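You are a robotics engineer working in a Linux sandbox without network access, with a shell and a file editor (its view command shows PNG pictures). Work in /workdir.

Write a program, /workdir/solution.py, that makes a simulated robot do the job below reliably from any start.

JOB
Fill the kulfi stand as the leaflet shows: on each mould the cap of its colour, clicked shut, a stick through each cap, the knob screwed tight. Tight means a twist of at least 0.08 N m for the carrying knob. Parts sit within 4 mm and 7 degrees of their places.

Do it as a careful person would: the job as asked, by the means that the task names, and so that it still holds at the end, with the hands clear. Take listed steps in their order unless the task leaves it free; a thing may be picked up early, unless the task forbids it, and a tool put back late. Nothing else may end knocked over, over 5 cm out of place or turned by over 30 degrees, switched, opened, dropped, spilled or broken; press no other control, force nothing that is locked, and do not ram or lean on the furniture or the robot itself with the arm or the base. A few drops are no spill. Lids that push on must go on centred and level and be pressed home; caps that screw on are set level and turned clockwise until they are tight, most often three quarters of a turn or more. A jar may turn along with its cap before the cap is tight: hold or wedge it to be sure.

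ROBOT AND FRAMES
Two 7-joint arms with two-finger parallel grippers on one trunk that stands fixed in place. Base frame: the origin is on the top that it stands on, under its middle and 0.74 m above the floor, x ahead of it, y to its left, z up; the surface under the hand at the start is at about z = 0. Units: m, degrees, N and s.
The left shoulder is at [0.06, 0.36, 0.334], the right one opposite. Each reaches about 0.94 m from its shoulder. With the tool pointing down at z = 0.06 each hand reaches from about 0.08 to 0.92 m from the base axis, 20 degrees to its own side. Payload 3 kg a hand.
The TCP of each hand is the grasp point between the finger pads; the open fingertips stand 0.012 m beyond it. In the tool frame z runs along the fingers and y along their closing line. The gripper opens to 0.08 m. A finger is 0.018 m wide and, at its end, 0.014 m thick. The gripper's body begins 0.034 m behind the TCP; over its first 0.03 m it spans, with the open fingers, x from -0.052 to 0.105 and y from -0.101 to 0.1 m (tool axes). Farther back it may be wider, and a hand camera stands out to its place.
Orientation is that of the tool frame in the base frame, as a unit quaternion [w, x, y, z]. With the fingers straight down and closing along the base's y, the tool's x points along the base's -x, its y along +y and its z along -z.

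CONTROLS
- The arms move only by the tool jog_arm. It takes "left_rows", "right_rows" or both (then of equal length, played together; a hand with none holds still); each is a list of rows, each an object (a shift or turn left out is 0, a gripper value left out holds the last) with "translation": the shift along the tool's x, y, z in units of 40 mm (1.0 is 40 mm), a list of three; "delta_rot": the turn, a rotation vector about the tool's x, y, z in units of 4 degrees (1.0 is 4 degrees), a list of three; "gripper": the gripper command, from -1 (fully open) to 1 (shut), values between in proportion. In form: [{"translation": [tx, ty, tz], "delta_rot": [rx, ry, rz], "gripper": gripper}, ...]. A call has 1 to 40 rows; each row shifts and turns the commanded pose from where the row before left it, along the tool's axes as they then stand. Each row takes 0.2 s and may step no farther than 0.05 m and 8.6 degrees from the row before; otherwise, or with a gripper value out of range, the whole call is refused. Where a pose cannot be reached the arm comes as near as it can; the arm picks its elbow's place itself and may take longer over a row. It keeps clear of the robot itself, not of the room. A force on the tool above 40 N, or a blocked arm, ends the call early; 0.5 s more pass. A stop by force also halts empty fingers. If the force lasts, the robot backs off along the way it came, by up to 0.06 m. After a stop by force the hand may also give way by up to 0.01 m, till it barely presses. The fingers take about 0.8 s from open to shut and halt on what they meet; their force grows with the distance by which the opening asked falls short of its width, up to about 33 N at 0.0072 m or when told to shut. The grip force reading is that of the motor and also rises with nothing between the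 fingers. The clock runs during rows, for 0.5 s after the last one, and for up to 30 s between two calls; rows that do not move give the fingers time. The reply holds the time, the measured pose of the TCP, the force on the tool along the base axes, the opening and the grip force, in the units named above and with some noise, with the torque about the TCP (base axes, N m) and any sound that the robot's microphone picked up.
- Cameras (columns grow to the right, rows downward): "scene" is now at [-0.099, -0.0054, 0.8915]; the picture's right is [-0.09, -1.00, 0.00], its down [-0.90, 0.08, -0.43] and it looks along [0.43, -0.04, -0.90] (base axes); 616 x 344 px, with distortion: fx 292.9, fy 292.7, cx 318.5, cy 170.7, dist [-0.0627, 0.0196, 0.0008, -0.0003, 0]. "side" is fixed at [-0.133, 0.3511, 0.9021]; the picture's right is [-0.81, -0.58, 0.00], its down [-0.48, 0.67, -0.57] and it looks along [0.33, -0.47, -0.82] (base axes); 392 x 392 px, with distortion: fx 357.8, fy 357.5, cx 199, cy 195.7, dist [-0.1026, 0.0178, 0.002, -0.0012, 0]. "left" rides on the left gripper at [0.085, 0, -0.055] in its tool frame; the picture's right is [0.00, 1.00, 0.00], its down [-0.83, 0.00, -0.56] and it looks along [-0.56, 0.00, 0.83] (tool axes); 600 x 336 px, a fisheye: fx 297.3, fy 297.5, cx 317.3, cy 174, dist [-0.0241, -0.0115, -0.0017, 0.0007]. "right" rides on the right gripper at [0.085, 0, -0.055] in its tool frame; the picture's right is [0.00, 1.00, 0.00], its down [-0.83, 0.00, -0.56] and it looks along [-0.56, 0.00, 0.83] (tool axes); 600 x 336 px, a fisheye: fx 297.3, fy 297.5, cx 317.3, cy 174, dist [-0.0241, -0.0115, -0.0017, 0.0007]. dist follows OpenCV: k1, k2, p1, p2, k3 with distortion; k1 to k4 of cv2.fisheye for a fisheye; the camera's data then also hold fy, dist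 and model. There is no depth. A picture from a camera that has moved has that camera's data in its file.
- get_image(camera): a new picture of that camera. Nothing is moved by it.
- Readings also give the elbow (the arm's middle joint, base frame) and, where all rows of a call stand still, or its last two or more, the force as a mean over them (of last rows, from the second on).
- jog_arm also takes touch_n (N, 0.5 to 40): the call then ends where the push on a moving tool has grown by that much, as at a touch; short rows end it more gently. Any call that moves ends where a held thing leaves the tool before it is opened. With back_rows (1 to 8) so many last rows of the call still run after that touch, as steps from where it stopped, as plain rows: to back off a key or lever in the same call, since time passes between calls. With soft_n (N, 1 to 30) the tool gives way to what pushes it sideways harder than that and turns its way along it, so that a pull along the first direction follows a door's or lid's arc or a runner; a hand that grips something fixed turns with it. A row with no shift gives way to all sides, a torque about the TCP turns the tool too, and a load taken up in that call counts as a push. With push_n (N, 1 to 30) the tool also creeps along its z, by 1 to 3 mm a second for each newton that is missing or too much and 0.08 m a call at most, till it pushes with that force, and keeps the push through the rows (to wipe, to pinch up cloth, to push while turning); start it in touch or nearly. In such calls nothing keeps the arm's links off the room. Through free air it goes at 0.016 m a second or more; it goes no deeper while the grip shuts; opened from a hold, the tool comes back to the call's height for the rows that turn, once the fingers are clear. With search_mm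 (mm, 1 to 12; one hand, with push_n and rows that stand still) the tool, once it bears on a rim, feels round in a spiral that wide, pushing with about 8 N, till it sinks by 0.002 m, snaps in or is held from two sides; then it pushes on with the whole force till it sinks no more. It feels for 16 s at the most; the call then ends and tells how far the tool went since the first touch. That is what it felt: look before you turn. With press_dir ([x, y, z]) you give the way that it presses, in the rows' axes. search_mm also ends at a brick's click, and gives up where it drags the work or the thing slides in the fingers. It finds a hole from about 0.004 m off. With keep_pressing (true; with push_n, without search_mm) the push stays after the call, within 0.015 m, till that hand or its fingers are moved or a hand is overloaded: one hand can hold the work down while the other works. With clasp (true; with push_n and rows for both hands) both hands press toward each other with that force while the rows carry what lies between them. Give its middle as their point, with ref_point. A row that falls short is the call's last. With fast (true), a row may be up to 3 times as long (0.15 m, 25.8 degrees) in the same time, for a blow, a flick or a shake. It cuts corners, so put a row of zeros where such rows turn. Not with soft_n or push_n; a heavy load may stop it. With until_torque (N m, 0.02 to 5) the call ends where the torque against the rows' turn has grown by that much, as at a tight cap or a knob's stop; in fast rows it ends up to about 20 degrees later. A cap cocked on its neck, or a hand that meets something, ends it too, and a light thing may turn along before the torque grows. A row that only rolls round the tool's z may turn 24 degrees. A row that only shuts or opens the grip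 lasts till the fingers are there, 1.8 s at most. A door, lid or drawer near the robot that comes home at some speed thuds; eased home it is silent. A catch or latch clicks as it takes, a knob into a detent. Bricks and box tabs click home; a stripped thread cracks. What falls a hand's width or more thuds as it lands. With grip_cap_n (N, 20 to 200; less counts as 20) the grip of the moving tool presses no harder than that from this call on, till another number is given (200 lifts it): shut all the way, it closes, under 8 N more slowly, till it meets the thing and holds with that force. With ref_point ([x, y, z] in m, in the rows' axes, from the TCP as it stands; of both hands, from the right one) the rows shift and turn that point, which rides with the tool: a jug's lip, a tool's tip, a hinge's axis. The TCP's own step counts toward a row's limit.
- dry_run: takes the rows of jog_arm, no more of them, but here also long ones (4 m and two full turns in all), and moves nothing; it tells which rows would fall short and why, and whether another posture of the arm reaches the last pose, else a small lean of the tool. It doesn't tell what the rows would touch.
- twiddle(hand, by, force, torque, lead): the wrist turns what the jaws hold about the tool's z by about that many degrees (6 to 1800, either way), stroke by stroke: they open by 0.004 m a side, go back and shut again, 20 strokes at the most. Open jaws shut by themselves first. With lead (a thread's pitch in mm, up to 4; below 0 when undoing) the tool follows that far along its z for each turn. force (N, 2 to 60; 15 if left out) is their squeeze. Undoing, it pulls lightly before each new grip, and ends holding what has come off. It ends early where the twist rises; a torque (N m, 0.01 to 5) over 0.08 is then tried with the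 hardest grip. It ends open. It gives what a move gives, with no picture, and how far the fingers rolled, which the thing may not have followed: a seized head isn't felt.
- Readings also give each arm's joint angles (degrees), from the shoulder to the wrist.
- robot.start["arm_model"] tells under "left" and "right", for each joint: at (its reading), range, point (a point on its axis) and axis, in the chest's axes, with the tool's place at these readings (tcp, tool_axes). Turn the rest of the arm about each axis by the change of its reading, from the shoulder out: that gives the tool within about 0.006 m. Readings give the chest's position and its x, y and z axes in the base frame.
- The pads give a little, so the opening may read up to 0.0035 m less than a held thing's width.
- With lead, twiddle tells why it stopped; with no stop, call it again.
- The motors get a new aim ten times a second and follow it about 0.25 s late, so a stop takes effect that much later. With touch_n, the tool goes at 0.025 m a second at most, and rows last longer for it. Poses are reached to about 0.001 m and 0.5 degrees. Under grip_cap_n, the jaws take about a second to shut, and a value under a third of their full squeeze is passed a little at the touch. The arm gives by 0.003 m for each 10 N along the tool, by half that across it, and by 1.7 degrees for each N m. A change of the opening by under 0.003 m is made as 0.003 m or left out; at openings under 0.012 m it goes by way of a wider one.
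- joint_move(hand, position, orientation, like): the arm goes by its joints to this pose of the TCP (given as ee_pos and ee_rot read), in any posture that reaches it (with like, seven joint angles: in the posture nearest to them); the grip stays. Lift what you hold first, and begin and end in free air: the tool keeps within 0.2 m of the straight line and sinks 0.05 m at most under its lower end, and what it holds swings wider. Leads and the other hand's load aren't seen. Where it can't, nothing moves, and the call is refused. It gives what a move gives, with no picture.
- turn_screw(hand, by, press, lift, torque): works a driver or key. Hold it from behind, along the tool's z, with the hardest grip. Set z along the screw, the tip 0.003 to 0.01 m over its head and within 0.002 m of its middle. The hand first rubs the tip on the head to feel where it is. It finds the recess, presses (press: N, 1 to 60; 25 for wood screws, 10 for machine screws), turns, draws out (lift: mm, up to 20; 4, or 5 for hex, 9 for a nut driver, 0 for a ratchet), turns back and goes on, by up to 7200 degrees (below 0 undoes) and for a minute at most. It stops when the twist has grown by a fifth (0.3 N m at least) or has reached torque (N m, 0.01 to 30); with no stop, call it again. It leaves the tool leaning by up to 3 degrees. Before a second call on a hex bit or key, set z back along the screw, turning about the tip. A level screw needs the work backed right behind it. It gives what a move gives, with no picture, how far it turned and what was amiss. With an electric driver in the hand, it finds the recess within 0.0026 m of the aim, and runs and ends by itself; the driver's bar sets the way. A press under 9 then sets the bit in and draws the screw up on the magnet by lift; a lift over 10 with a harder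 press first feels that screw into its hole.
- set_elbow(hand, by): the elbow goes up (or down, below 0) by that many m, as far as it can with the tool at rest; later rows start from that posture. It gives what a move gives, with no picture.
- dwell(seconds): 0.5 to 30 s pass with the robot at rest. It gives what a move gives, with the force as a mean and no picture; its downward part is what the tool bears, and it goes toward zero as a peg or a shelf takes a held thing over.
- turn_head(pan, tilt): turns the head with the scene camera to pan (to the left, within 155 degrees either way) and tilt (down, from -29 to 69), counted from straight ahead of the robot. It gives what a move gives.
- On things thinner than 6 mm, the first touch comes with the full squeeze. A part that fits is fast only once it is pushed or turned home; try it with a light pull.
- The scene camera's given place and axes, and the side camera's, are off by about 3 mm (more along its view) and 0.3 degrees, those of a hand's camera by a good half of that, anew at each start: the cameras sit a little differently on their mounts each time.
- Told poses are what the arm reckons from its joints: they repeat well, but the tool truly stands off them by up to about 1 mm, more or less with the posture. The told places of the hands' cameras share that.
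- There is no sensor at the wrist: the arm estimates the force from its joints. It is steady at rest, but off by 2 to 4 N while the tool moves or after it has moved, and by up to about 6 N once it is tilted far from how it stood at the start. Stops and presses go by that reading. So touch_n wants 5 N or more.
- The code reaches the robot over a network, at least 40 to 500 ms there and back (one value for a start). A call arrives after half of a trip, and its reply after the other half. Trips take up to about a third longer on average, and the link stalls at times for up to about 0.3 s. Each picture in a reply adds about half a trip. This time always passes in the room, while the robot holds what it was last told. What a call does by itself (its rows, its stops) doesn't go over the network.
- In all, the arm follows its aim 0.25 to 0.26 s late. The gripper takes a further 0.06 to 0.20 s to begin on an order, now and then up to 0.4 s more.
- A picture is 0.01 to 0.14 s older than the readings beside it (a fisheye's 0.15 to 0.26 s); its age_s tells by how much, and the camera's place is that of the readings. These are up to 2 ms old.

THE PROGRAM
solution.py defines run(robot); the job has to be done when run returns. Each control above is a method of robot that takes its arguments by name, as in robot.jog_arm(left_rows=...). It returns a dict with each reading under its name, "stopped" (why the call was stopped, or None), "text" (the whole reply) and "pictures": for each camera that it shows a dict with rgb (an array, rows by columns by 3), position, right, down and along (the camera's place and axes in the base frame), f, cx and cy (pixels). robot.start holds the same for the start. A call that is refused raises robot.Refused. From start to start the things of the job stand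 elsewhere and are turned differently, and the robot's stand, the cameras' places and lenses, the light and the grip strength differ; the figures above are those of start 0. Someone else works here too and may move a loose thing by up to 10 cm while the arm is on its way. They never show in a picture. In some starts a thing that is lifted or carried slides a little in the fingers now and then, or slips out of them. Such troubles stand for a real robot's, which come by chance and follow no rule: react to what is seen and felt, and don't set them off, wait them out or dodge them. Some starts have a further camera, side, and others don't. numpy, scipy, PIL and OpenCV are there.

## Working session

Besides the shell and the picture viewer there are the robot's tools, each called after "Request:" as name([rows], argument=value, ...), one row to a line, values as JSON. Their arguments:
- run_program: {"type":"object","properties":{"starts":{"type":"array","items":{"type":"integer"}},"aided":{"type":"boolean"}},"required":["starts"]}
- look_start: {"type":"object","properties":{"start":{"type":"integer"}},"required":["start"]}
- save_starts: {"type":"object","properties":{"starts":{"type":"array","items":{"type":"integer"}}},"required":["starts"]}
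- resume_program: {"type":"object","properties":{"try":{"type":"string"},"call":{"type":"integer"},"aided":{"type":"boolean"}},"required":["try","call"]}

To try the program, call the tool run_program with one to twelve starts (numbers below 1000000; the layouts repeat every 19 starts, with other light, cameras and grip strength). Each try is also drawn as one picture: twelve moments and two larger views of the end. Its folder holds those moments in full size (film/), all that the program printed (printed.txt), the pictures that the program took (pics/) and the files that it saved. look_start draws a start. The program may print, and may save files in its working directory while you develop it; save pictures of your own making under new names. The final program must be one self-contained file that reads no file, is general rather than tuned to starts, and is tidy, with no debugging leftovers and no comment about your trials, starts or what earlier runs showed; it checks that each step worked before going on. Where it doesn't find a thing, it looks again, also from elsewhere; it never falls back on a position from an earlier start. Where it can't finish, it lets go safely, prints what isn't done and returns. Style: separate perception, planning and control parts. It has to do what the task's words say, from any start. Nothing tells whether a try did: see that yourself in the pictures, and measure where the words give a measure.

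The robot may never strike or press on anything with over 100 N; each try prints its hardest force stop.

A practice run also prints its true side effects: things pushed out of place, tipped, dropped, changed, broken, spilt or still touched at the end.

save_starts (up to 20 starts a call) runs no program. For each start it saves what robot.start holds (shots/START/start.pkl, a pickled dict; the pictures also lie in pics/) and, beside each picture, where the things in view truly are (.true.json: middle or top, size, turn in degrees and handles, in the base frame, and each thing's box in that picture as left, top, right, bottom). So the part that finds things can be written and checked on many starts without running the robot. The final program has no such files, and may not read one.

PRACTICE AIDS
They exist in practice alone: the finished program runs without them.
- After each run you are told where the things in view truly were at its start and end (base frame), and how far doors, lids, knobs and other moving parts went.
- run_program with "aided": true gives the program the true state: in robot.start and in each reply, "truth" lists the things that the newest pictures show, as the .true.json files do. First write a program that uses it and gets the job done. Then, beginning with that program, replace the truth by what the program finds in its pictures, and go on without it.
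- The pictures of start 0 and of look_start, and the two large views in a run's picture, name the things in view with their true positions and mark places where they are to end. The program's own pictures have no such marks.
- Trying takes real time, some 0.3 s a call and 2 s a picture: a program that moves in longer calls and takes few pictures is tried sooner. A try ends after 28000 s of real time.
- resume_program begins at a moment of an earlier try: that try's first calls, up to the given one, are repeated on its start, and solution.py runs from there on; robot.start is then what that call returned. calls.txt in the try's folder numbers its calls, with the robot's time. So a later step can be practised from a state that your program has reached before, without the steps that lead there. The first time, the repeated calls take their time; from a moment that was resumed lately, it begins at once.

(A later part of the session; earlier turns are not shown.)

Request:
run_program(starts=[143,147,148,149,150,151,152,153], aided=true)

```text
start 143: the program ran to its end; ended at 2919 s after 1077 calls; force stops 0; side effects: none; picture: runs/047_start143/film.png
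truly, at the start (base frame, m): kulfi stand middle [0.34, 0.108, 0.074], turned -16.0 degrees; mango mould middle [0.253, 0.315, 0.048], turned -90.0 degrees; bamboo stick middle [0.405, -0.086, 0.074], turned -89.0 degrees; pista mould middle [0.393, 0.475, 0.048], turned -90.0 degrees; bamboo stick middle [0.406, -0.136, 0.074], turned -89.0 degrees; rose mould middle [0.328, 0.385, 0.048], turned -90.0 degrees; bamboo stick middle [0.407, -0.186, 0.074], turned -89.0 degrees; malai mould middle [0.451, 0.319, 0.048], turned -77.0 degrees; bamboo stick middle [0.408, -0.236, 0.074], turned -89.0 degrees; jamun mould middle [0.271, 0.413, 0.048], turned 95.0 degrees; bamboo stick middle [0.409, -0.286, 0.074], turned -89.0 degrees; yellow mould cap middle [0.306, -0.168, 0.016], turned -89.0 degrees; green mould cap middle [0.217, -0.175, 0.016], turned -89.0 degrees; pink mould cap middle [0.31, -0.083, 0.016], turned -89.0 degrees; white mould cap middle [0.22, -0.09, 0.016], turned -89.0 degrees; purple mould cap middle [0.223, -0.259, 0.016], turned -89.0 degrees
truly, at the end (base frame, m): kulfi stand middle [0.34, 0.108, 0.074], turned -16.0 degrees; mango mould middle [0.275, 0.106, 0.056], turned -80.0 degrees; bamboo stick middle [0.405, -0.086, 0.074], turned -89.0 degrees; pista mould middle [0.322, 0.046, 0.056], turned -103.0 degrees; bamboo stick middle [0.406, -0.136, 0.074], turned -89.0 degrees; rose mould middle [0.355, 0.198, 0.039], turned 23.0 degrees; bamboo stick middle [0.407, -0.186, 0.074], turned -89.0 degrees; malai mould middle [0.394, 0.312, 0.021], turned -82.0 degrees; bamboo stick middle [0.408, -0.236, 0.074], turned -89.0 degrees; jamun mould middle [0.271, 0.411, 0.048], turned 96.0 degrees; bamboo stick middle [0.409, -0.286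, 0.074], turned -89.0 degrees; yellow mould cap middle [0.306, -0.168, 0.016], turned -89.0 degrees; green mould cap middle [0.217, -0.175, 0.016], turned -89.0 degrees; pink mould cap middle [0.31, -0.083, 0.016], turned -89.0 degrees; white mould cap middle [0.22, -0.09, 0.016], turned -89.0 degrees; purple mould cap middle [0.223, -0.259, 0.016], turned -89.0 degrees
yellow mould: the mould is not between the fingers; looking again
yellow mould: the right hand fell short of its aim; looking again
yellow mould: the right hand fell short of its aim; looking again
green mould: the mould is not between the fingers; looking again
pink mould: the mould is not between the fingers; looking again
pink mould: there is no way to take the pink mould; looking again
pink mould: there is no way to take the pink mould; looking again
white mould: the mould is not between the fingers; looking again
white mould: there is no way to the mould; looking again
white mould: there is no way to the mould; looking again
purple mould: there is no way to take the purple mould; looking again
purple mould: there is no way to take the purple mould; looking again
purple mould: there is no way to take the purple mould; looking again
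yellow mould: the right hand fell short of its aim; looking again
yellow mould: there is no way to carry the mould; looking again
pink mould: there is no way to take the pink mould; looking again
pink mould: there is no way to take the pink mould; looking again
pink mould: there is no way to take the pink mould; looking again
white mould: there is no way to the mould; looking again
white mould: there is no way to the mould; looking again
white mould: there is no way to the mould; looking again
purple mould: there is no way to take the purple mould; looking again
purple mould: there is no way to take the purple mould; looking again
purple mould: there is no way to take the purple mould; looking again
pink mould: there is no way to take the pink mould; looking again
pink mould: there is no way to take the pink mould; looking again
pink mould: there is no way to take the pink mould; looking again
white mould: there is no way to the mould; looking again
white mould: there is no way to the mould; looking again
white mould: there is no way to the mould; looking again
purple mould: there is no way to take the purple mould; looking again
purple mould: there is no way to take the purple mould; looking again
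purple mould: there is no way to take the purple mould; looking again
Not done: pink mould (there is no way to take the pink mould)
Not done: white mould (there is no way to the mould)
Not done: purple mould (there is no way to take the purple mould)

start 147: the program ran to its end; ended at 1942 s after 813 calls; force stops 0; side effects: none; picture: runs/047_start147/film.png
truly, at the start (base frame, m): kulfi stand middle [0.334, -0.091, 0.074], turned -5.0 degrees; mango mould middle [0.292, 0.123, 0.048], turned -88.0 degrees; bamboo stick middle [0.416, -0.277, 0.074], turned -85.0 degrees; pista mould middle [0.425, 0.288, 0.048], turned -88.0 degrees; bamboo stick middle [0.421, -0.326, 0.074], turned -85.0 degrees; rose mould middle [0.364, 0.195, 0.048], turned -88.0 degrees; bamboo stick middle [0.425, -0.376, 0.074], turned -85.0 degrees; malai mould middle [0.44, 0.085, 0.048], turned -115.0 degrees; bamboo stick middle [0.43, -0.426, 0.074], turned -85.0 degrees; jamun mould middle [0.231, 0.268, 0.048], turned 18.0 degrees; bamboo stick middle [0.435, -0.476, 0.074], turned -85.0 degrees; yellow mould cap middle [0.324, -0.366, 0.016], turned -85.0 degrees; green mould cap middle [0.235, -0.379, 0.016], turned -85.0 degrees; pink mould cap middle [0.321, -0.28, 0.016], turned -85.0 degrees; white mould cap middle [0.232, -0.294, 0.016], turned -85.0 degrees; purple mould cap middle [0.248, -0.463, 0.016], turned -85.0 degrees
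truly, at the end (base frame, m): kulfi stand middle [0.334, -0.091, 0.074], turned -5.0 degrees; mango mould middle [0.344, 0.001, 0.038], turned 163.0 degrees; bamboo stick middle [0.416, -0.277, 0.074], turned -85.0 degrees; pista mould middle [0.328, -0.155, 0.056], turned 174.0 degrees; bamboo stick middle [0.421, -0.326, 0.074], turned -85.0 degrees; rose mould middle [0.393, -0.117, 0.056], turned -81.0 degrees; bamboo stick middle [0.425, -0.376, 0.074], turned -85.0 degrees; malai mould middle [0.472, 0.125, 0.048], turned -110.0 degrees; bamboo stick middle [0.43, -0.426, 0.074], turned -85.0 degrees; jamun mould middle [0.231, 0.268, 0.048], turned 18.0 degrees; bamboo stick middle [0.435, -0.476, 0.074], turned -85.0 degrees; yellow mould cap middle [0.324, -0.366, 0.016], turned -85.0 degrees; green mould cap middle [0.235, -0.379, 0.016], turned -85.0 degrees; pink mould cap middle [0.321, -0.28, 0.016], turned -85.0 degrees; white mould cap middle [0.232, -0.294, 0.016], turned -85.0 degrees; purple mould cap middle [0.248, -0.463, 0.016], turned -85.0 degrees
yellow mould: the mould is not between the fingers; looking again
yellow mould: there is no way to take the yellow mould; looking again
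yellow mould: the mould is not to be seen; looking again
green mould: the mould is not between the fingers; looking again
pink mould: the mould is not between the fingers; looking again
white mould: there is no way to take the white mould; looking again
white mould: there is no way to take the white mould; looking again
white mould: there is no way to take the white mould; looking again
purple mould: there is no way to take the purple mould; looking again
purple mould: there is no way to take the purple mould; looking again
purple mould: there is no way to take the purple mould; looking again
yellow mould: the mould is not to be seen; looking again
yellow mould: there is no way to take the yellow mould; looking again
yellow mould: there is no way to take the yellow mould; looking again
white mould: there is no way to take the white mould; looking again
white mould: there is no way to take the white mould; looking again
white mould: there is no way to take the white mould; looking again
purple mould: there is no way to take the purple mould; looking again
purple mould: there is no way to take the purple mould; looking again
purple mould: there is no way to take the purple mould; looking again
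yellow mould: the mould is not to be seen on the stand; looking again
yellow mould: there is no way to take the yellow mould; looking again
yellow mould: there is no way to take the yellow mould; looking again
white mould: there is no way to take the white mould; looking again
white mould: there is no way to take the white mould; looking again
white mould: there is no way to take the white mould; looking again
purple mould: there is no way to take the purple mould; looking again
purple mould: there is no way to take the purple mould; looking again
purple mould: there is no way to take the purple mould; looking again
Not done: yellow mould (there is no way to take the yellow mould)
Not done: white mould (there is no way to take the white mould)
Not done: purple mould (there is no way to take the purple mould)

start 148: the program ran to its end; ended at 869 s after 469 calls; force stops 0; side effects: none; picture: runs/047_start148/film.png
truly, at the start (base frame, m): kulfi stand middle [0.406, -0.055, 0.074], turned -88.0 degrees; mango mould middle [0.284, 0.154, 0.048], turned -92.0 degrees; bamboo stick middle [0.463, -0.26, 0.074], turned -91.0 degrees; pista mould middle [0.43, 0.309, 0.048], turned -92.0 degrees; bamboo stick middle [0.462, -0.31, 0.074], turned -91.0 degrees; rose mould middle [0.362, 0.221, 0.048], turned -92.0 degrees; bamboo stick middle [0.461, -0.36, 0.074], turned -91.0 degrees; malai mould middle [0.468, 0.104, 0.048], turned -49.0 degrees; bamboo stick middle [0.46, -0.41, 0.074], turned -91.0 degrees; jamun mould middle [0.235, 0.315, 0.048], turned -103.0 degrees; bamboo stick middle [0.459, -0.46, 0.074], turned -91.0 degrees; yellow mould cap middle [0.362, -0.338, 0.016], turned -91.0 degrees; green mould cap middle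 [0.272, -0.341, 0.016], turned -91.0 degrees; pink mould cap middle [0.368, -0.253, 0.016], turned -91.0 degrees; white mould cap middle [0.278, -0.256, 0.016], turned -91.0 degrees; purple mould cap middle [0.275, -0.426, 0.016], turned -91.0 degrees
truly, at the end (base frame, m): kulfi stand middle [0.406, -0.055, 0.074], turned -88.0 degrees; mango mould middle [0.342, -0.057, 0.056], turned 13.0 degrees; bamboo stick middle [0.463, -0.26, 0.074], turned -91.0 degrees; pista mould middle [0.388, -0.117, 0.056], turned 89.0 degrees; bamboo stick middle [0.462, -0.31, 0.074], turned -91.0 degrees; rose mould middle [0.459, -0.091, 0.056], turned -111.0 degrees; bamboo stick middle [0.461, -0.36, 0.074], turned -91.0 degrees; malai mould middle [0.457, -0.017, 0.056], turned -141.0 degrees; bamboo stick middle [0.46, -0.41, 0.074], turned -91.0 degrees; jamun mould middle [0.384, 0.006, 0.056], turned -169.0 degrees; bamboo stick middle [0.459, -0.46, 0.074], turned -91.0 degrees; yellow mould cap middle [0.362, -0.338, 0.016], turned -91.0 degrees; green mould cap middle [0.272, -0.341, 0.016], turned -91.0 degrees; pink mould cap middle [0.368, -0.253, 0.016], turned -91.0 degrees; white mould cap middle [0.278, -0.256, 0.016], turned -91.0 degrees; purple mould cap middle [0.275, -0.426, 0.016], turned -91.0 degrees
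yellow mould: the mould is not between the fingers; looking again
green mould: the mould is not between the fingers; looking again
pink mould: there is no way to carry the mould; looking again
white mould: the mould is not between the fingers; looking again
purple mould: there is no way to carry the mould; looking again

start 149: the program ran to its end; ended at 1966 s after 759 calls; force stops 0; side effects: none; picture: runs/047_start149/film.png
truly, at the start (base frame, m): kulfi stand middle [0.352, 0.122, 0.074], turned -4.0 degrees; mango mould middle [0.283, 0.31, 0.048], turned -90.0 degrees; bamboo stick middle [0.422, -0.08, 0.074], turned -84.0 degrees; pista mould middle [0.422, 0.471, 0.048], turned -90.0 degrees; bamboo stick middle [0.427, -0.13, 0.074], turned -84.0 degrees; rose mould middle [0.358, 0.38, 0.048], turned -90.0 degrees; bamboo stick middle [0.432, -0.179, 0.074], turned -84.0 degrees; malai mould middle [0.4, 0.322, 0.048], turned -95.0 degrees; bamboo stick middle [0.438, -0.229, 0.074], turned -84.0 degrees; jamun mould middle [0.265, 0.429, 0.048], turned -41.0 degrees; bamboo stick middle [0.443, -0.279, 0.074], turned -84.0 degrees; yellow mould cap middle [0.331, -0.17, 0.016], turned -84.0 degrees; green mould cap middle [0.242, -0.184, 0.016], turned -84.0 degrees; pink mould cap middle [0.327, -0.085, 0.016], turned -84.0 degrees; white mould cap middle [0.238, -0.099, 0.016], turned -84.0 degrees; purple mould cap middle [0.256, -0.268, 0.016], turned -84.0 degrees
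truly, at the end (base frame, m): kulfi stand middle [0.352, 0.122, 0.074], turned -4.0 degrees; mango mould middle [0.088, 0.214, 0.017], turned 121.0 degrees; bamboo stick middle [0.422, -0.08, 0.074], turned -84.0 degrees; pista mould middle [0.348, 0.057, 0.056], turned -93.0 degrees; bamboo stick middle [0.427, -0.13, 0.074], turned -84.0 degrees; rose mould middle [0.412, 0.098, 0.056], turned -112.0 degrees; bamboo stick middle [0.432, -0.179, 0.074], turned -84.0 degrees; malai mould middle [0.433, 0.207, 0.017], turned -129.0 degrees; bamboo stick middle [0.438, -0.229, 0.074], turned -84.0 degrees; jamun mould middle [0.318, 0.176, 0.056], turned 110.0 degrees; bamboo stick middle [0.443, -0.279, 0.074], turned -84.0 degrees; yellow mould cap middle [0.331, -0.17, 0.016], turned -84.0 degrees; green mould cap middle [0.242, -0.184, 0.016], turned -84.0 degrees; pink mould cap middle [0.327, -0.085, 0.016], turned -84.0 degrees; white mould cap middle [0.238, -0.099, 0.016], turned -84.0 degrees; purple mould cap middle [0.256, -0.268, 0.016], turned -84.0 degrees
yellow mould: the mould is not between the fingers; looking again
yellow mould: the mould is not to be seen; looking again
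yellow mould: the mould is not to be seen; looking again
green mould: there is no way to carry the mould; looking again
pink mould: the mould is not between the fingers; looking again
white mould: the mould is not between the fingers; looking again
white mould: the mould is not to be seen; looking again
white mould: there is no way to take the white mould; looking again
purple mould: the mould is not between the fingers; looking again
yellow mould: the mould is not to be seen; looking again
yellow mould: the mould is not to be seen; looking again
yellow mould: the mould is not to be seen; looking again
white mould: there is no way to take the white mould; looking again
white mould: the white mould is not where it was; looking again
white mould: there is no way to take the white mould; looking again
yellow mould: the mould is not to be seen; looking again
yellow mould: the mould is not to be seen; looking again
yellow mould: the mould is not to be seen; looking again
white mould: the white mould is not where it was; looking again
white mould: there is no way to take the white mould; looking again
white mould: there is no way to take the white mould; looking again
Not done: yellow mould (the mould is not to be seen)
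Not done: white mould (there is no way to take the white mould)

start 150: the program ran to its end; ended at 1323 s after 657 calls; force stops 0; side effects: none; picture: runs/047_start150/film.png
truly, at the start (base frame, m): kulfi stand middle [0.352, 0.0, 0.074], turned -110.0 degrees; mango mould middle [0.3, 0.218, 0.048], turned -89.0 degrees; bamboo stick middle [0.437, -0.202, 0.074], turned -88.0 degrees; pista mould middle [0.437, 0.381, 0.048], turned -89.0 degrees; bamboo stick middle [0.439, -0.252, 0.074], turned -88.0 degrees; rose mould middle [0.373, 0.29, 0.048], turned -89.0 degrees; bamboo stick middle [0.441, -0.302, 0.074], turned -88.0 degrees; malai mould middle [0.401, 0.184, 0.048], turned -39.0 degrees; bamboo stick middle [0.443, -0.351, 0.074], turned -88.0 degrees; jamun mould middle [0.247, 0.351, 0.048], turned 179.0 degrees; bamboo stick middle [0.445, -0.401, 0.074], turned -88.0 degrees; yellow mould cap middle [0.34, -0.286, 0.016], turned -88.0 degrees; green mould cap middle [0.251, -0.294, 0.016], turned -88.0 degrees; pink mould cap middle [0.342, -0.2, 0.016], turned -88.0 degrees; white mould cap middle [0.252, -0.209, 0.016], turned -88.0 degrees; purple mould cap middle [0.259, -0.379, 0.016], turned -88.0 degrees
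truly, at the end (base frame, m): kulfi stand middle [0.352, 0.0, 0.074], turned -110.0 degrees; mango mould middle [0.292, 0.023, 0.056], turned 25.0 degrees; bamboo stick middle [0.437, -0.202, 0.074], turned -88.0 degrees; pista mould middle [0.313, -0.051, 0.056], turned -112.0 degrees; bamboo stick middle [0.439, -0.252, 0.074], turned -88.0 degrees; rose mould middle [0.388, -0.053, 0.056], turned 105.0 degrees; bamboo stick middle [0.441, -0.302, 0.074], turned -88.0 degrees; malai mould middle [0.414, 0.017, 0.056], turned -81.0 degrees; bamboo stick middle [0.443, -0.351, 0.074], turned -88.0 degrees; jamun mould middle [0.355, 0.065, 0.056], turned 151.0 degrees; bamboo stick middle [0.445, -0.401, 0.074], turned -88.0 degrees; yellow mould cap middle [0.34, -0.286, 0.016], turned -88.0 degrees; green mould cap middle [0.251, -0.294, 0.016], turned -88.0 degrees; pink mould cap middle [0.342, -0.2, 0.016], turned -88.0 degrees; white mould cap middle [0.252, -0.209, 0.016], turned -88.0 degrees; purple mould cap middle [0.259, -0.379, 0.016], turned -88.0 degrees
yellow mould: the mould is not between the fingers; looking again
yellow mould: the mould is hemmed in; looking again
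green mould: the mould is not between the fingers; looking again
pink mould: the mould is not between the fingers; looking again
white mould: the mould is not between the fingers; looking again
white mould: the mould is not to be seen; looking again
white mould: the mould is not to be seen; looking again
purple mould: the mould is not between the fingers; looking again
white mould: the mould is not to be seen; looking again

start 151: the program ran to its end; ended at 2165 s after 858 calls; force stops 0; side effects: none; picture: runs/047_start151/film.png
truly, at the start (base frame, m): kulfi stand middle [0.403, -0.086, 0.074], turned -122.0 degrees; mango mould middle [0.303, 0.115, 0.048], turned -90.0 degrees; bamboo stick middle [0.438, -0.305, 0.074], turned -93.0 degrees; pista mould middle [0.443, 0.275, 0.048], turned -90.0 degrees; bamboo stick middle [0.436, -0.355, 0.074], turned -93.0 degrees; rose mould middle [0.378, 0.185, 0.048], turned -90.0 degrees; bamboo stick middle [0.433, -0.405, 0.074], turned -93.0 degrees; malai mould middle [0.463, 0.105, 0.048], turned -90.0 degrees; bamboo stick middle [0.43, -0.455, 0.074], turned -93.0 degrees; jamun mould middle [0.118, 0.176, 0.044], turned -17.0 degrees; bamboo stick middle [0.428, -0.504, 0.074], turned -93.0 degrees; yellow mould cap middle [0.334, -0.379, 0.016], turned -93.0 degrees; green mould cap middle [0.244, -0.379, 0.016], turned -93.0 degrees; pink mould cap middle [0.344, -0.295, 0.016], turned -93.0 degrees; white mould cap middle [0.254, -0.295, 0.016], turned -93.0 degrees; purple mould cap middle [0.245, -0.464, 0.016], turned -93.0 degrees
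truly, at the end (base frame, m): kulfi stand middle [0.403, -0.086, 0.074], turned -122.0 degrees; mango mould middle [0.348, -0.052, 0.056], turned -141.0 degrees; bamboo stick middle [0.438, -0.305, 0.074], turned -93.0 degrees; pista mould middle [0.354, -0.127, 0.056], turned -95.0 degrees; bamboo stick middle [0.436, -0.355, 0.074], turned -93.0 degrees; rose mould middle [0.427, -0.146, 0.056], turned -174.0 degrees; bamboo stick middle [0.433, -0.405, 0.074], turned -93.0 degrees; malai mould middle [0.499, -0.003, 0.017], turned -173.0 degrees; bamboo stick middle [0.43, -0.455, 0.074], turned -93.0 degrees; jamun mould middle [0.081, 0.208, 0.017], turned 33.0 degrees; bamboo stick middle [0.428, -0.504, 0.074], turned -93.0 degrees; yellow mould cap middle [0.334, -0.379, 0.016], turned -93.0 degrees; green mould cap middle [0.244, -0.379, 0.016], turned -93.0 degrees; pink mould cap middle [0.344, -0.295, 0.016], turned -93.0 degrees; white mould cap middle [0.254, -0.295, 0.016], turned -93.0 degrees; purple mould cap middle [0.245, -0.464, 0.016], turned -93.0 degrees
yellow mould: the mould is not between the fingers; looking again
green mould: the mould is not between the fingers; looking again
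pink mould: the mould is not between the fingers; looking again
pink mould: the pink mould is not where it was; looking again
white mould: the mould is not between the fingers; looking again
white mould: there is no way to take the white mould; looking again
white mould: there is no way to take the white mould; looking again
purple mould: the mould is not between the fingers; looking again
purple mould: the mould is not to be seen; looking again
purple mould: the mould is not to be seen; looking again
white mould: there is no way to take the white mould; looking again
white mould: there is no way to take the white mould; looking again
white mould: there is no way to take the white mould; looking again
purple mould: the mould is not to be seen; looking again
purple mould: the mould is not to be seen; looking again
purple mould: the mould is not to be seen; looking again
white mould: there is no way to take the white mould; looking again
white mould: there is no way to take the white mould; looking again
white mould: there is no way to take the white mould; looking again
purple mould: the mould is not to be seen; looking again
purple mould: the mould is not to be seen; looking again
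purple mould: the mould is not to be seen; looking again
Not done: white mould (there is no way to take the white mould)
Not done: purple mould (the mould is not to be seen)

start 152: the program ran to its end; ended at 1935 s after 809 calls; force stops 0; side effects: none; picture: runs/047_start152/film.png
truly, at the start (base frame, m): kulfi stand middle [0.342, -0.079, 0.074], turned -169.0 degrees; mango mould middle [0.303, 0.115, 0.048], turned -90.0 degrees; bamboo stick middle [0.426, -0.292, 0.074], turned -83.0 degrees; pista mould middle [0.443, 0.275, 0.048], turned -90.0 degrees; bamboo stick middle [0.433, -0.341, 0.074], turned -83.0 degrees; rose mould middle [0.378, 0.185, 0.048], turned -90.0 degrees; bamboo stick middle [0.439, -0.391, 0.074], turned -83.0 degrees; malai mould middle [0.448, 0.115, 0.048], turned 121.0 degrees; bamboo stick middle [0.445, -0.441, 0.074], turned -83.0 degrees; jamun mould middle [0.164, 0.201, 0.044], turned 107.0 degrees; bamboo stick middle [0.451, -0.49, 0.074], turned -83.0 degrees; yellow mould cap middle [0.337, -0.383, 0.016], turned -83.0 degrees; green mould cap middle [0.248, -0.399, 0.016], turned -83.0 degrees; pink mould cap middle [0.332, -0.298, 0.016], turned -83.0 degrees; white mould cap middle [0.243, -0.314, 0.016], turned -83.0 degrees; purple mould cap middle [0.264, -0.483, 0.016], turned -83.0 degrees
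truly, at the end (base frame, m): kulfi stand middle [0.342, -0.079, 0.074], turned -169.0 degrees; mango mould middle [0.278, -0.071, 0.056], turned -86.0 degrees; bamboo stick middle [0.426, -0.292, 0.074], turned -83.0 degrees; pista mould middle [0.314, -0.137, 0.056], turned -98.0 degrees; bamboo stick middle [0.433, -0.341, 0.074], turned -83.0 degrees; rose mould middle [0.389, -0.124, 0.056], turned 41.0 degrees; bamboo stick middle [0.439, -0.391, 0.074], turned -83.0 degrees; malai mould middle [0.398, -0.048, 0.056], turned 137.0 degrees; bamboo stick middle [0.445, -0.441, 0.074], turned -83.0 degrees; jamun mould middle [0.054, 0.19, 0.017], turned 97.0 degrees; bamboo stick middle [0.451, -0.49, 0.074], turned -83.0 degrees; yellow mould cap middle [0.337, -0.383, 0.016], turned -83.0 degrees; green mould cap middle [0.248, -0.399, 0.016], turned -83.0 degrees; pink mould cap middle [0.332, -0.298, 0.016], turned -83.0 degrees; white mould cap middle [0.243, -0.314, 0.016], turned -83.0 degrees; purple mould cap middle [0.264, -0.483, 0.016], turned -83.0 degrees
yellow mould: the mould is not between the fingers; looking again
green mould: the mould is not between the fingers; looking again
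pink mould: the mould is not between the fingers; looking again
pink mould: the mould is not to be seen; looking again
pink mould: the mould is not to be seen; looking again
white mould: the mould is not between the fingers; looking again
white mould: the white mould is not where it was; looking again
purple mould: the mould is not between the fingers; looking again
purple mould: the mould is not to be seen; looking again
purple mould: the mould is not to be seen; looking again
pink mould: the mould is not to be seen; looking again
pink mould: the pink mould is not where it was; looking again
purple mould: the mould is not to be seen; looking again
purple mould: the mould is not to be seen; looking again
purple mould: the mould is not to be seen; looking again
purple mould: the mould is not to be seen; looking again
purple mould: the mould is not to be seen; looking again
purple mould: the mould is not to be seen; looking again
Not done: purple mould (the mould is not to be seen)

start 153: the program ran to its end; ended at 1626 s after 715 calls; force stops 0; side effects: none; picture: runs/047_start153/film.png
truly, at the start (base frame, m): kulfi stand middle [0.401, 0.002, 0.074], turned -172.0 degrees; mango mould middle [0.303, 0.215, 0.048], turned -90.0 degrees; bamboo stick middle [0.453, -0.205, 0.074], turned -95.0 degrees; pista mould middle [0.443, 0.375, 0.048], turned -90.0 degrees; bamboo stick middle [0.449, -0.255, 0.074], turned -95.0 degrees; rose mould middle [0.378, 0.285, 0.048], turned -90.0 degrees; bamboo stick middle [0.444, -0.305, 0.074], turned -95.0 degrees; malai mould middle [0.401, 0.177, 0.048], turned 103.0 degrees; bamboo stick middle [0.44, -0.355, 0.074], turned -95.0 degrees; jamun mould middle [0.162, 0.248, 0.044],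 turned -23.0 degrees; bamboo stick middle [0.436, -0.404, 0.074], turned -95.0 degrees; yellow mould cap middle [0.346, -0.276, 0.016], turned -95.0 degrees; green mould cap middle [0.256, -0.273, 0.016], turned -95.0 degrees; pink mould cap middle [0.359, -0.192, 0.016], turned -95.0 degrees; white mould cap middle [0.269, -0.189, 0.016], turned -95.0 degrees; purple mould cap middle [0.254, -0.359, 0.016], turned -95.0 degrees
truly, at the end (base frame, m): kulfi stand middle [0.401, 0.001, 0.074], turned -173.0 degrees; mango mould middle [0.337, 0.013, 0.056], turned 124.0 degrees; bamboo stick middle [0.453, -0.205, 0.074], turned -95.0 degrees; pista mould middle [0.371, -0.055, 0.056], turned -122.0 degrees; bamboo stick middle [0.449, -0.255, 0.074], turned -95.0 degrees; rose mould middle [0.445, -0.044, 0.056], turned -103.0 degrees; bamboo stick middle [0.444, -0.305, 0.074], turned -95.0 degrees; malai mould middle [0.439, 0.09, 0.037], turned 126.0 degrees; bamboo stick middle [0.44, -0.355, 0.074], turned -95.0 degrees; jamun mould middle [0.162, 0.248, 0.044], turned -23.0 degrees; bamboo stick middle [0.436, -0.404, 0.074], turned -95.0 degrees; yellow mould cap middle [0.346, -0.276, 0.016], turned -95.0 degrees; green mould cap middle [0.256, -0.273, 0.016], turned -95.0 degrees; pink mould cap middle [0.359, -0.192, 0.016], turned -95.0 degrees; white mould cap middle [0.269, -0.189, 0.016], turned -95.0 degrees; purple mould cap middle [0.254, -0.359, 0.016], turned -95.0 degrees
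yellow mould: the mould is not between the fingers; looking again
green mould: the mould is not between the fingers; looking again
pink mould: there is no way to carry the mould; looking again
white mould: the mould is not between the fingers; looking again
white mould: there is no way to the mould; looking again
white mould: there is no way to the mould; looking again
purple mould: there is no way to take the purple mould; looking again
purple mould: there is no way to take the purple mould; looking again
purple mould: there is no way to take the purple mould; looking again
white mould: there is no way to the mould; looking again
white mould: there is no way to the mould; looking again
white mould: there is no way to the mould; looking again
purple mould: there is no way to take the purple mould; looking again
purple mould: there is no way to take the purple mould; looking again
purple mould: there is no way to take the purple mould; looking again
white mould: there is no way to the mould; looking again
white mould: the white mould is not where it was; looking again
white mould: there is no way to the mould; looking again
purple mould: there is no way to take the purple mould; looking again
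purple mould: there is no way to take the purple mould; looking again
purple mould: there is no way to take the purple mould; looking again
Not done: white mould (there is no way to the mould)
Not done: purple mould (there is no way to take the purple mould)
```

```bash
cd /workdir; ls; wc -l src/*.py; cat dev/build.sh; ls runs | tail -20
```

```text
dev
pics
runs
shots
solution.py
src
src_038
src_043
start0
   130 src/a_model.py
   277 src/b_vision.py
   553 src/c_scene.py
   600 src/d_planning.py
   200 src/e_control.py
   406 src/f_job.py
  2166 total
#!/bin/bash
# usage: build.sh [extra dev files]   (no args: clean final build)
cd /workdir; cat src/[a-z]_*.py "$@" > solution.py; python3 -c "import ast;ast.parse(open('solution.py').read())"
045_start141
045_start142
046_start131
046_start132
046_start136
046_start137
046_start138
046_start142
046_start143
046_start144
046_start145
046_start146
047_start143
047_start147
047_start148
047_start149
047_start150
047_start151
047_start152
047_start153
```

```bash
cd /workdir; export OMP_NUM_THREADS=1 OPENBLAS_NUM_THREADS=1; python3 dev/sum.py 047 | grep -v "joint_move was" | cut -c1-220 | head -120
```

```text
047_start143 t2919 real 5624 cpu 2416 conf {'mould': 0.39} search 
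      yellow-mould@48: the mould is not between the fingers
      yellow-mould@109: the right hand fell short of its aim
      yellow-mould@152: the right hand fell short of its aim
      green-mould@189: the mould is not between the fingers
      pink-mould@264: the mould is not between the fingers
      pink-mould@290: there is no way to take the pink mould
      pink-mould@316: there is no way to take the pink mould
      white-mould@353: the mould is not between the fingers
      white-mould@374: there is no way to the mould
      white-mould@394: there is no way to the mould
      purple-mould@414: there is no way to take the purple mould
      purple-mould@435: there is no way to take the purple mould
      purple-mould@455: there is no way to take the purple mould
      yellow-mould@495: the right hand fell short of its aim
      yellow-mould@541: there is no way to carry the mould
      yellow-mould@541: there is no way to carry the mould
      pink-mould@674: there is no way to take the pink mould
      pink-mould@700: there is no way to take the pink mould
      pink-mould@727: there is no way to take the pink mould
      white-mould@748: there is no way to the mould
      white-mould@768: there is no way to the mould
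      white-mould@789: there is no way to the mould
      purple-mould@809: there is no way to take the purple mould
      purple-mould@829: there is no way to take the purple mould
      purple-mould@850: there is no way to take the purple mould
      pink-mould@875: there is no way to take the pink mould
      pink-mould@901: there is no way to take the pink mould
      pink-mould@928: there is no way to take the pink mould
      white-mould@949: there is no way to the mould
      white-mould@969: there is no way to the mould
      white-mould@990: there is no way to the mould
      purple-mould@1010: there is no way to take the purple mould
      purple-mould@1030: there is no way to take the purple mould
      purple-mould@1051: there is no way to take the purple mould
   >> Not done: pink mould (there is no way to take the pink mould)
   >> Not done: white mould (there is no way to the mould)
   >> Not done: purple mould (there is no way to take the purple mould)
047_start147 t1942 real 3179 cpu 903 conf {'mould': 0.18} search 
      yellow-mould@47: the mould is not between the fingers
      yellow-mould@95: there is no way to take the yellow mould
      yellow-mould@123: the mould is not to be seen
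      green-mould@160: the mould is not between the fingers
      pink-mould@225: the mould is not between the fingers
      white-mould@272: there is no way to take the white mould
      white-mould@293: there is no way to take the white mould
      white-mould@313: there is no way to take the white mould
      purple-mould@333: there is no way to take the purple mould
      purple-mould@353: there is no way to take the purple mould
      purple-mould@373: there is no way to take the purple mould
      yellow-mould@402: the mould is not to be seen
      yellow-mould@432: there is no way to take the yellow mould
      yellow-mould@462: there is no way to take the yellow mould
      white-mould@483: there is no way to take the white mould
      white-mould@503: there is no way to take the white mould
      white-mould@523: there is no way to take the white mould
      purple-mould@543: there is no way to take the purple mould
      purple-mould@563: there is no way to take the purple mould
      purple-mould@583: there is no way to take the purple mould
      yellow-mould@612: the mould is not to be seen on the stand
      yellow-mould@640: there is no way to take the yellow mould
      yellow-mould@666: there is no way to take the yellow mould
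      white-mould@687: there is no way to take the white mould
      white-mould@707: there is no way to take the white mould
      white-mould@727: there is no way to take the white mould
      purple-mould@747: there is no way to take the purple mould
      purple-mould@767: there is no way to take the purple mould
      purple-mould@787: there is no way to take the purple mould
   >> Not done: yellow mould (there is no way to take the yellow mould)
   >> Not done: white mould (there is no way to take the white mould)
   >> Not done: purple mould (there is no way to take the purple mould)
047_start148 t868 real 1166 cpu 200 conf {'mould': 0.38} search 
      yellow-mould@43: the mould is not between the fingers
      green-mould@140: thud
      green-mould@141: the mould is not between the fingers
      pink-mould@235: there is no way to carry the mould
      white-mould@306: the mould is not between the fingers
      purple-mould@403: there is no way to carry the mould
047_start149 t1966 real 3432 cpu 1104 conf {'mould': 0.39} search 
      yellow-mould@48: the mould is not between the fingers
      yellow-mould@77: the mould is not to be seen
      yellow-mould@103: the mould is not to be seen
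      green-mould@141: there is no way to carry the mould
      pink-mould@213: the mould is not between the fingers
      white-mould@280: the mould is not between the fingers
      white-mould@305: the mould is not to be seen
      white-mould@331: there is no way to take the white mould
      purple-mould@368: the mould is not between the fingers
      yellow-mould@427: the mould is not to be seen
      yellow-mould@453: the mould is not to be seen
      yellow-mould@479: the mould is not to be seen
      white-mould@505: there is no way to take the white mould
      white-mould@532: the white mould is not where it was
      white-mould@558: there is no way to take the white mould
      yellow-mould@584: the mould is not to be seen
      yellow-mould@613: the mould is not to be seen
      yellow-mould@642: the mould is not to be seen
      white-mould@679: the white mould is not where it was
      white-mould@706: there is no way to take the white mould
      white-mould@732: there is no way to take the white mould
   >> Not done: yellow mould (the mould is not to be seen)
   >> Not done: white mould (there is no way to take the white mould)
047_start150 t1323 real 1938 cpu 416 conf {'mould': 0.38} search 
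      yellow-mould@42: thud
      yellow-mould@43: the mould is not between the fingers
      yellow-mould@129: SLID mould by [-1.7 0. 0.8] turn 3.5 
      yellow-mould@158: the mould is hemmed in
      yellow-mould@195: SLID mould by [-2.3 -0.2 1.7] turn 0.5 
      green-mould@227: the mould is not between the fingers
      pink-mould@300: thud
      pink-mould@301: the mould is not between the fingers
      white-mould@401: the mould is not between the fingers
      white-mould@426: the mould is not to be seen
      white-mould@452: the mould is not to be seen
      purple-mould@490: the mould is not between the fingers
      white-mould@574: the mould is not to be seen
047_start151 t2164 real 3504 cpu 1045 conf {'mould': 0.34} search 
      yellow-mould@46: the mould is not between the fingers
      yellow-mould@87: SLID mould by [ 2.5 -5. -3.4] turn 5.5 
      green-mould@161: the mould is not between the fingers
```

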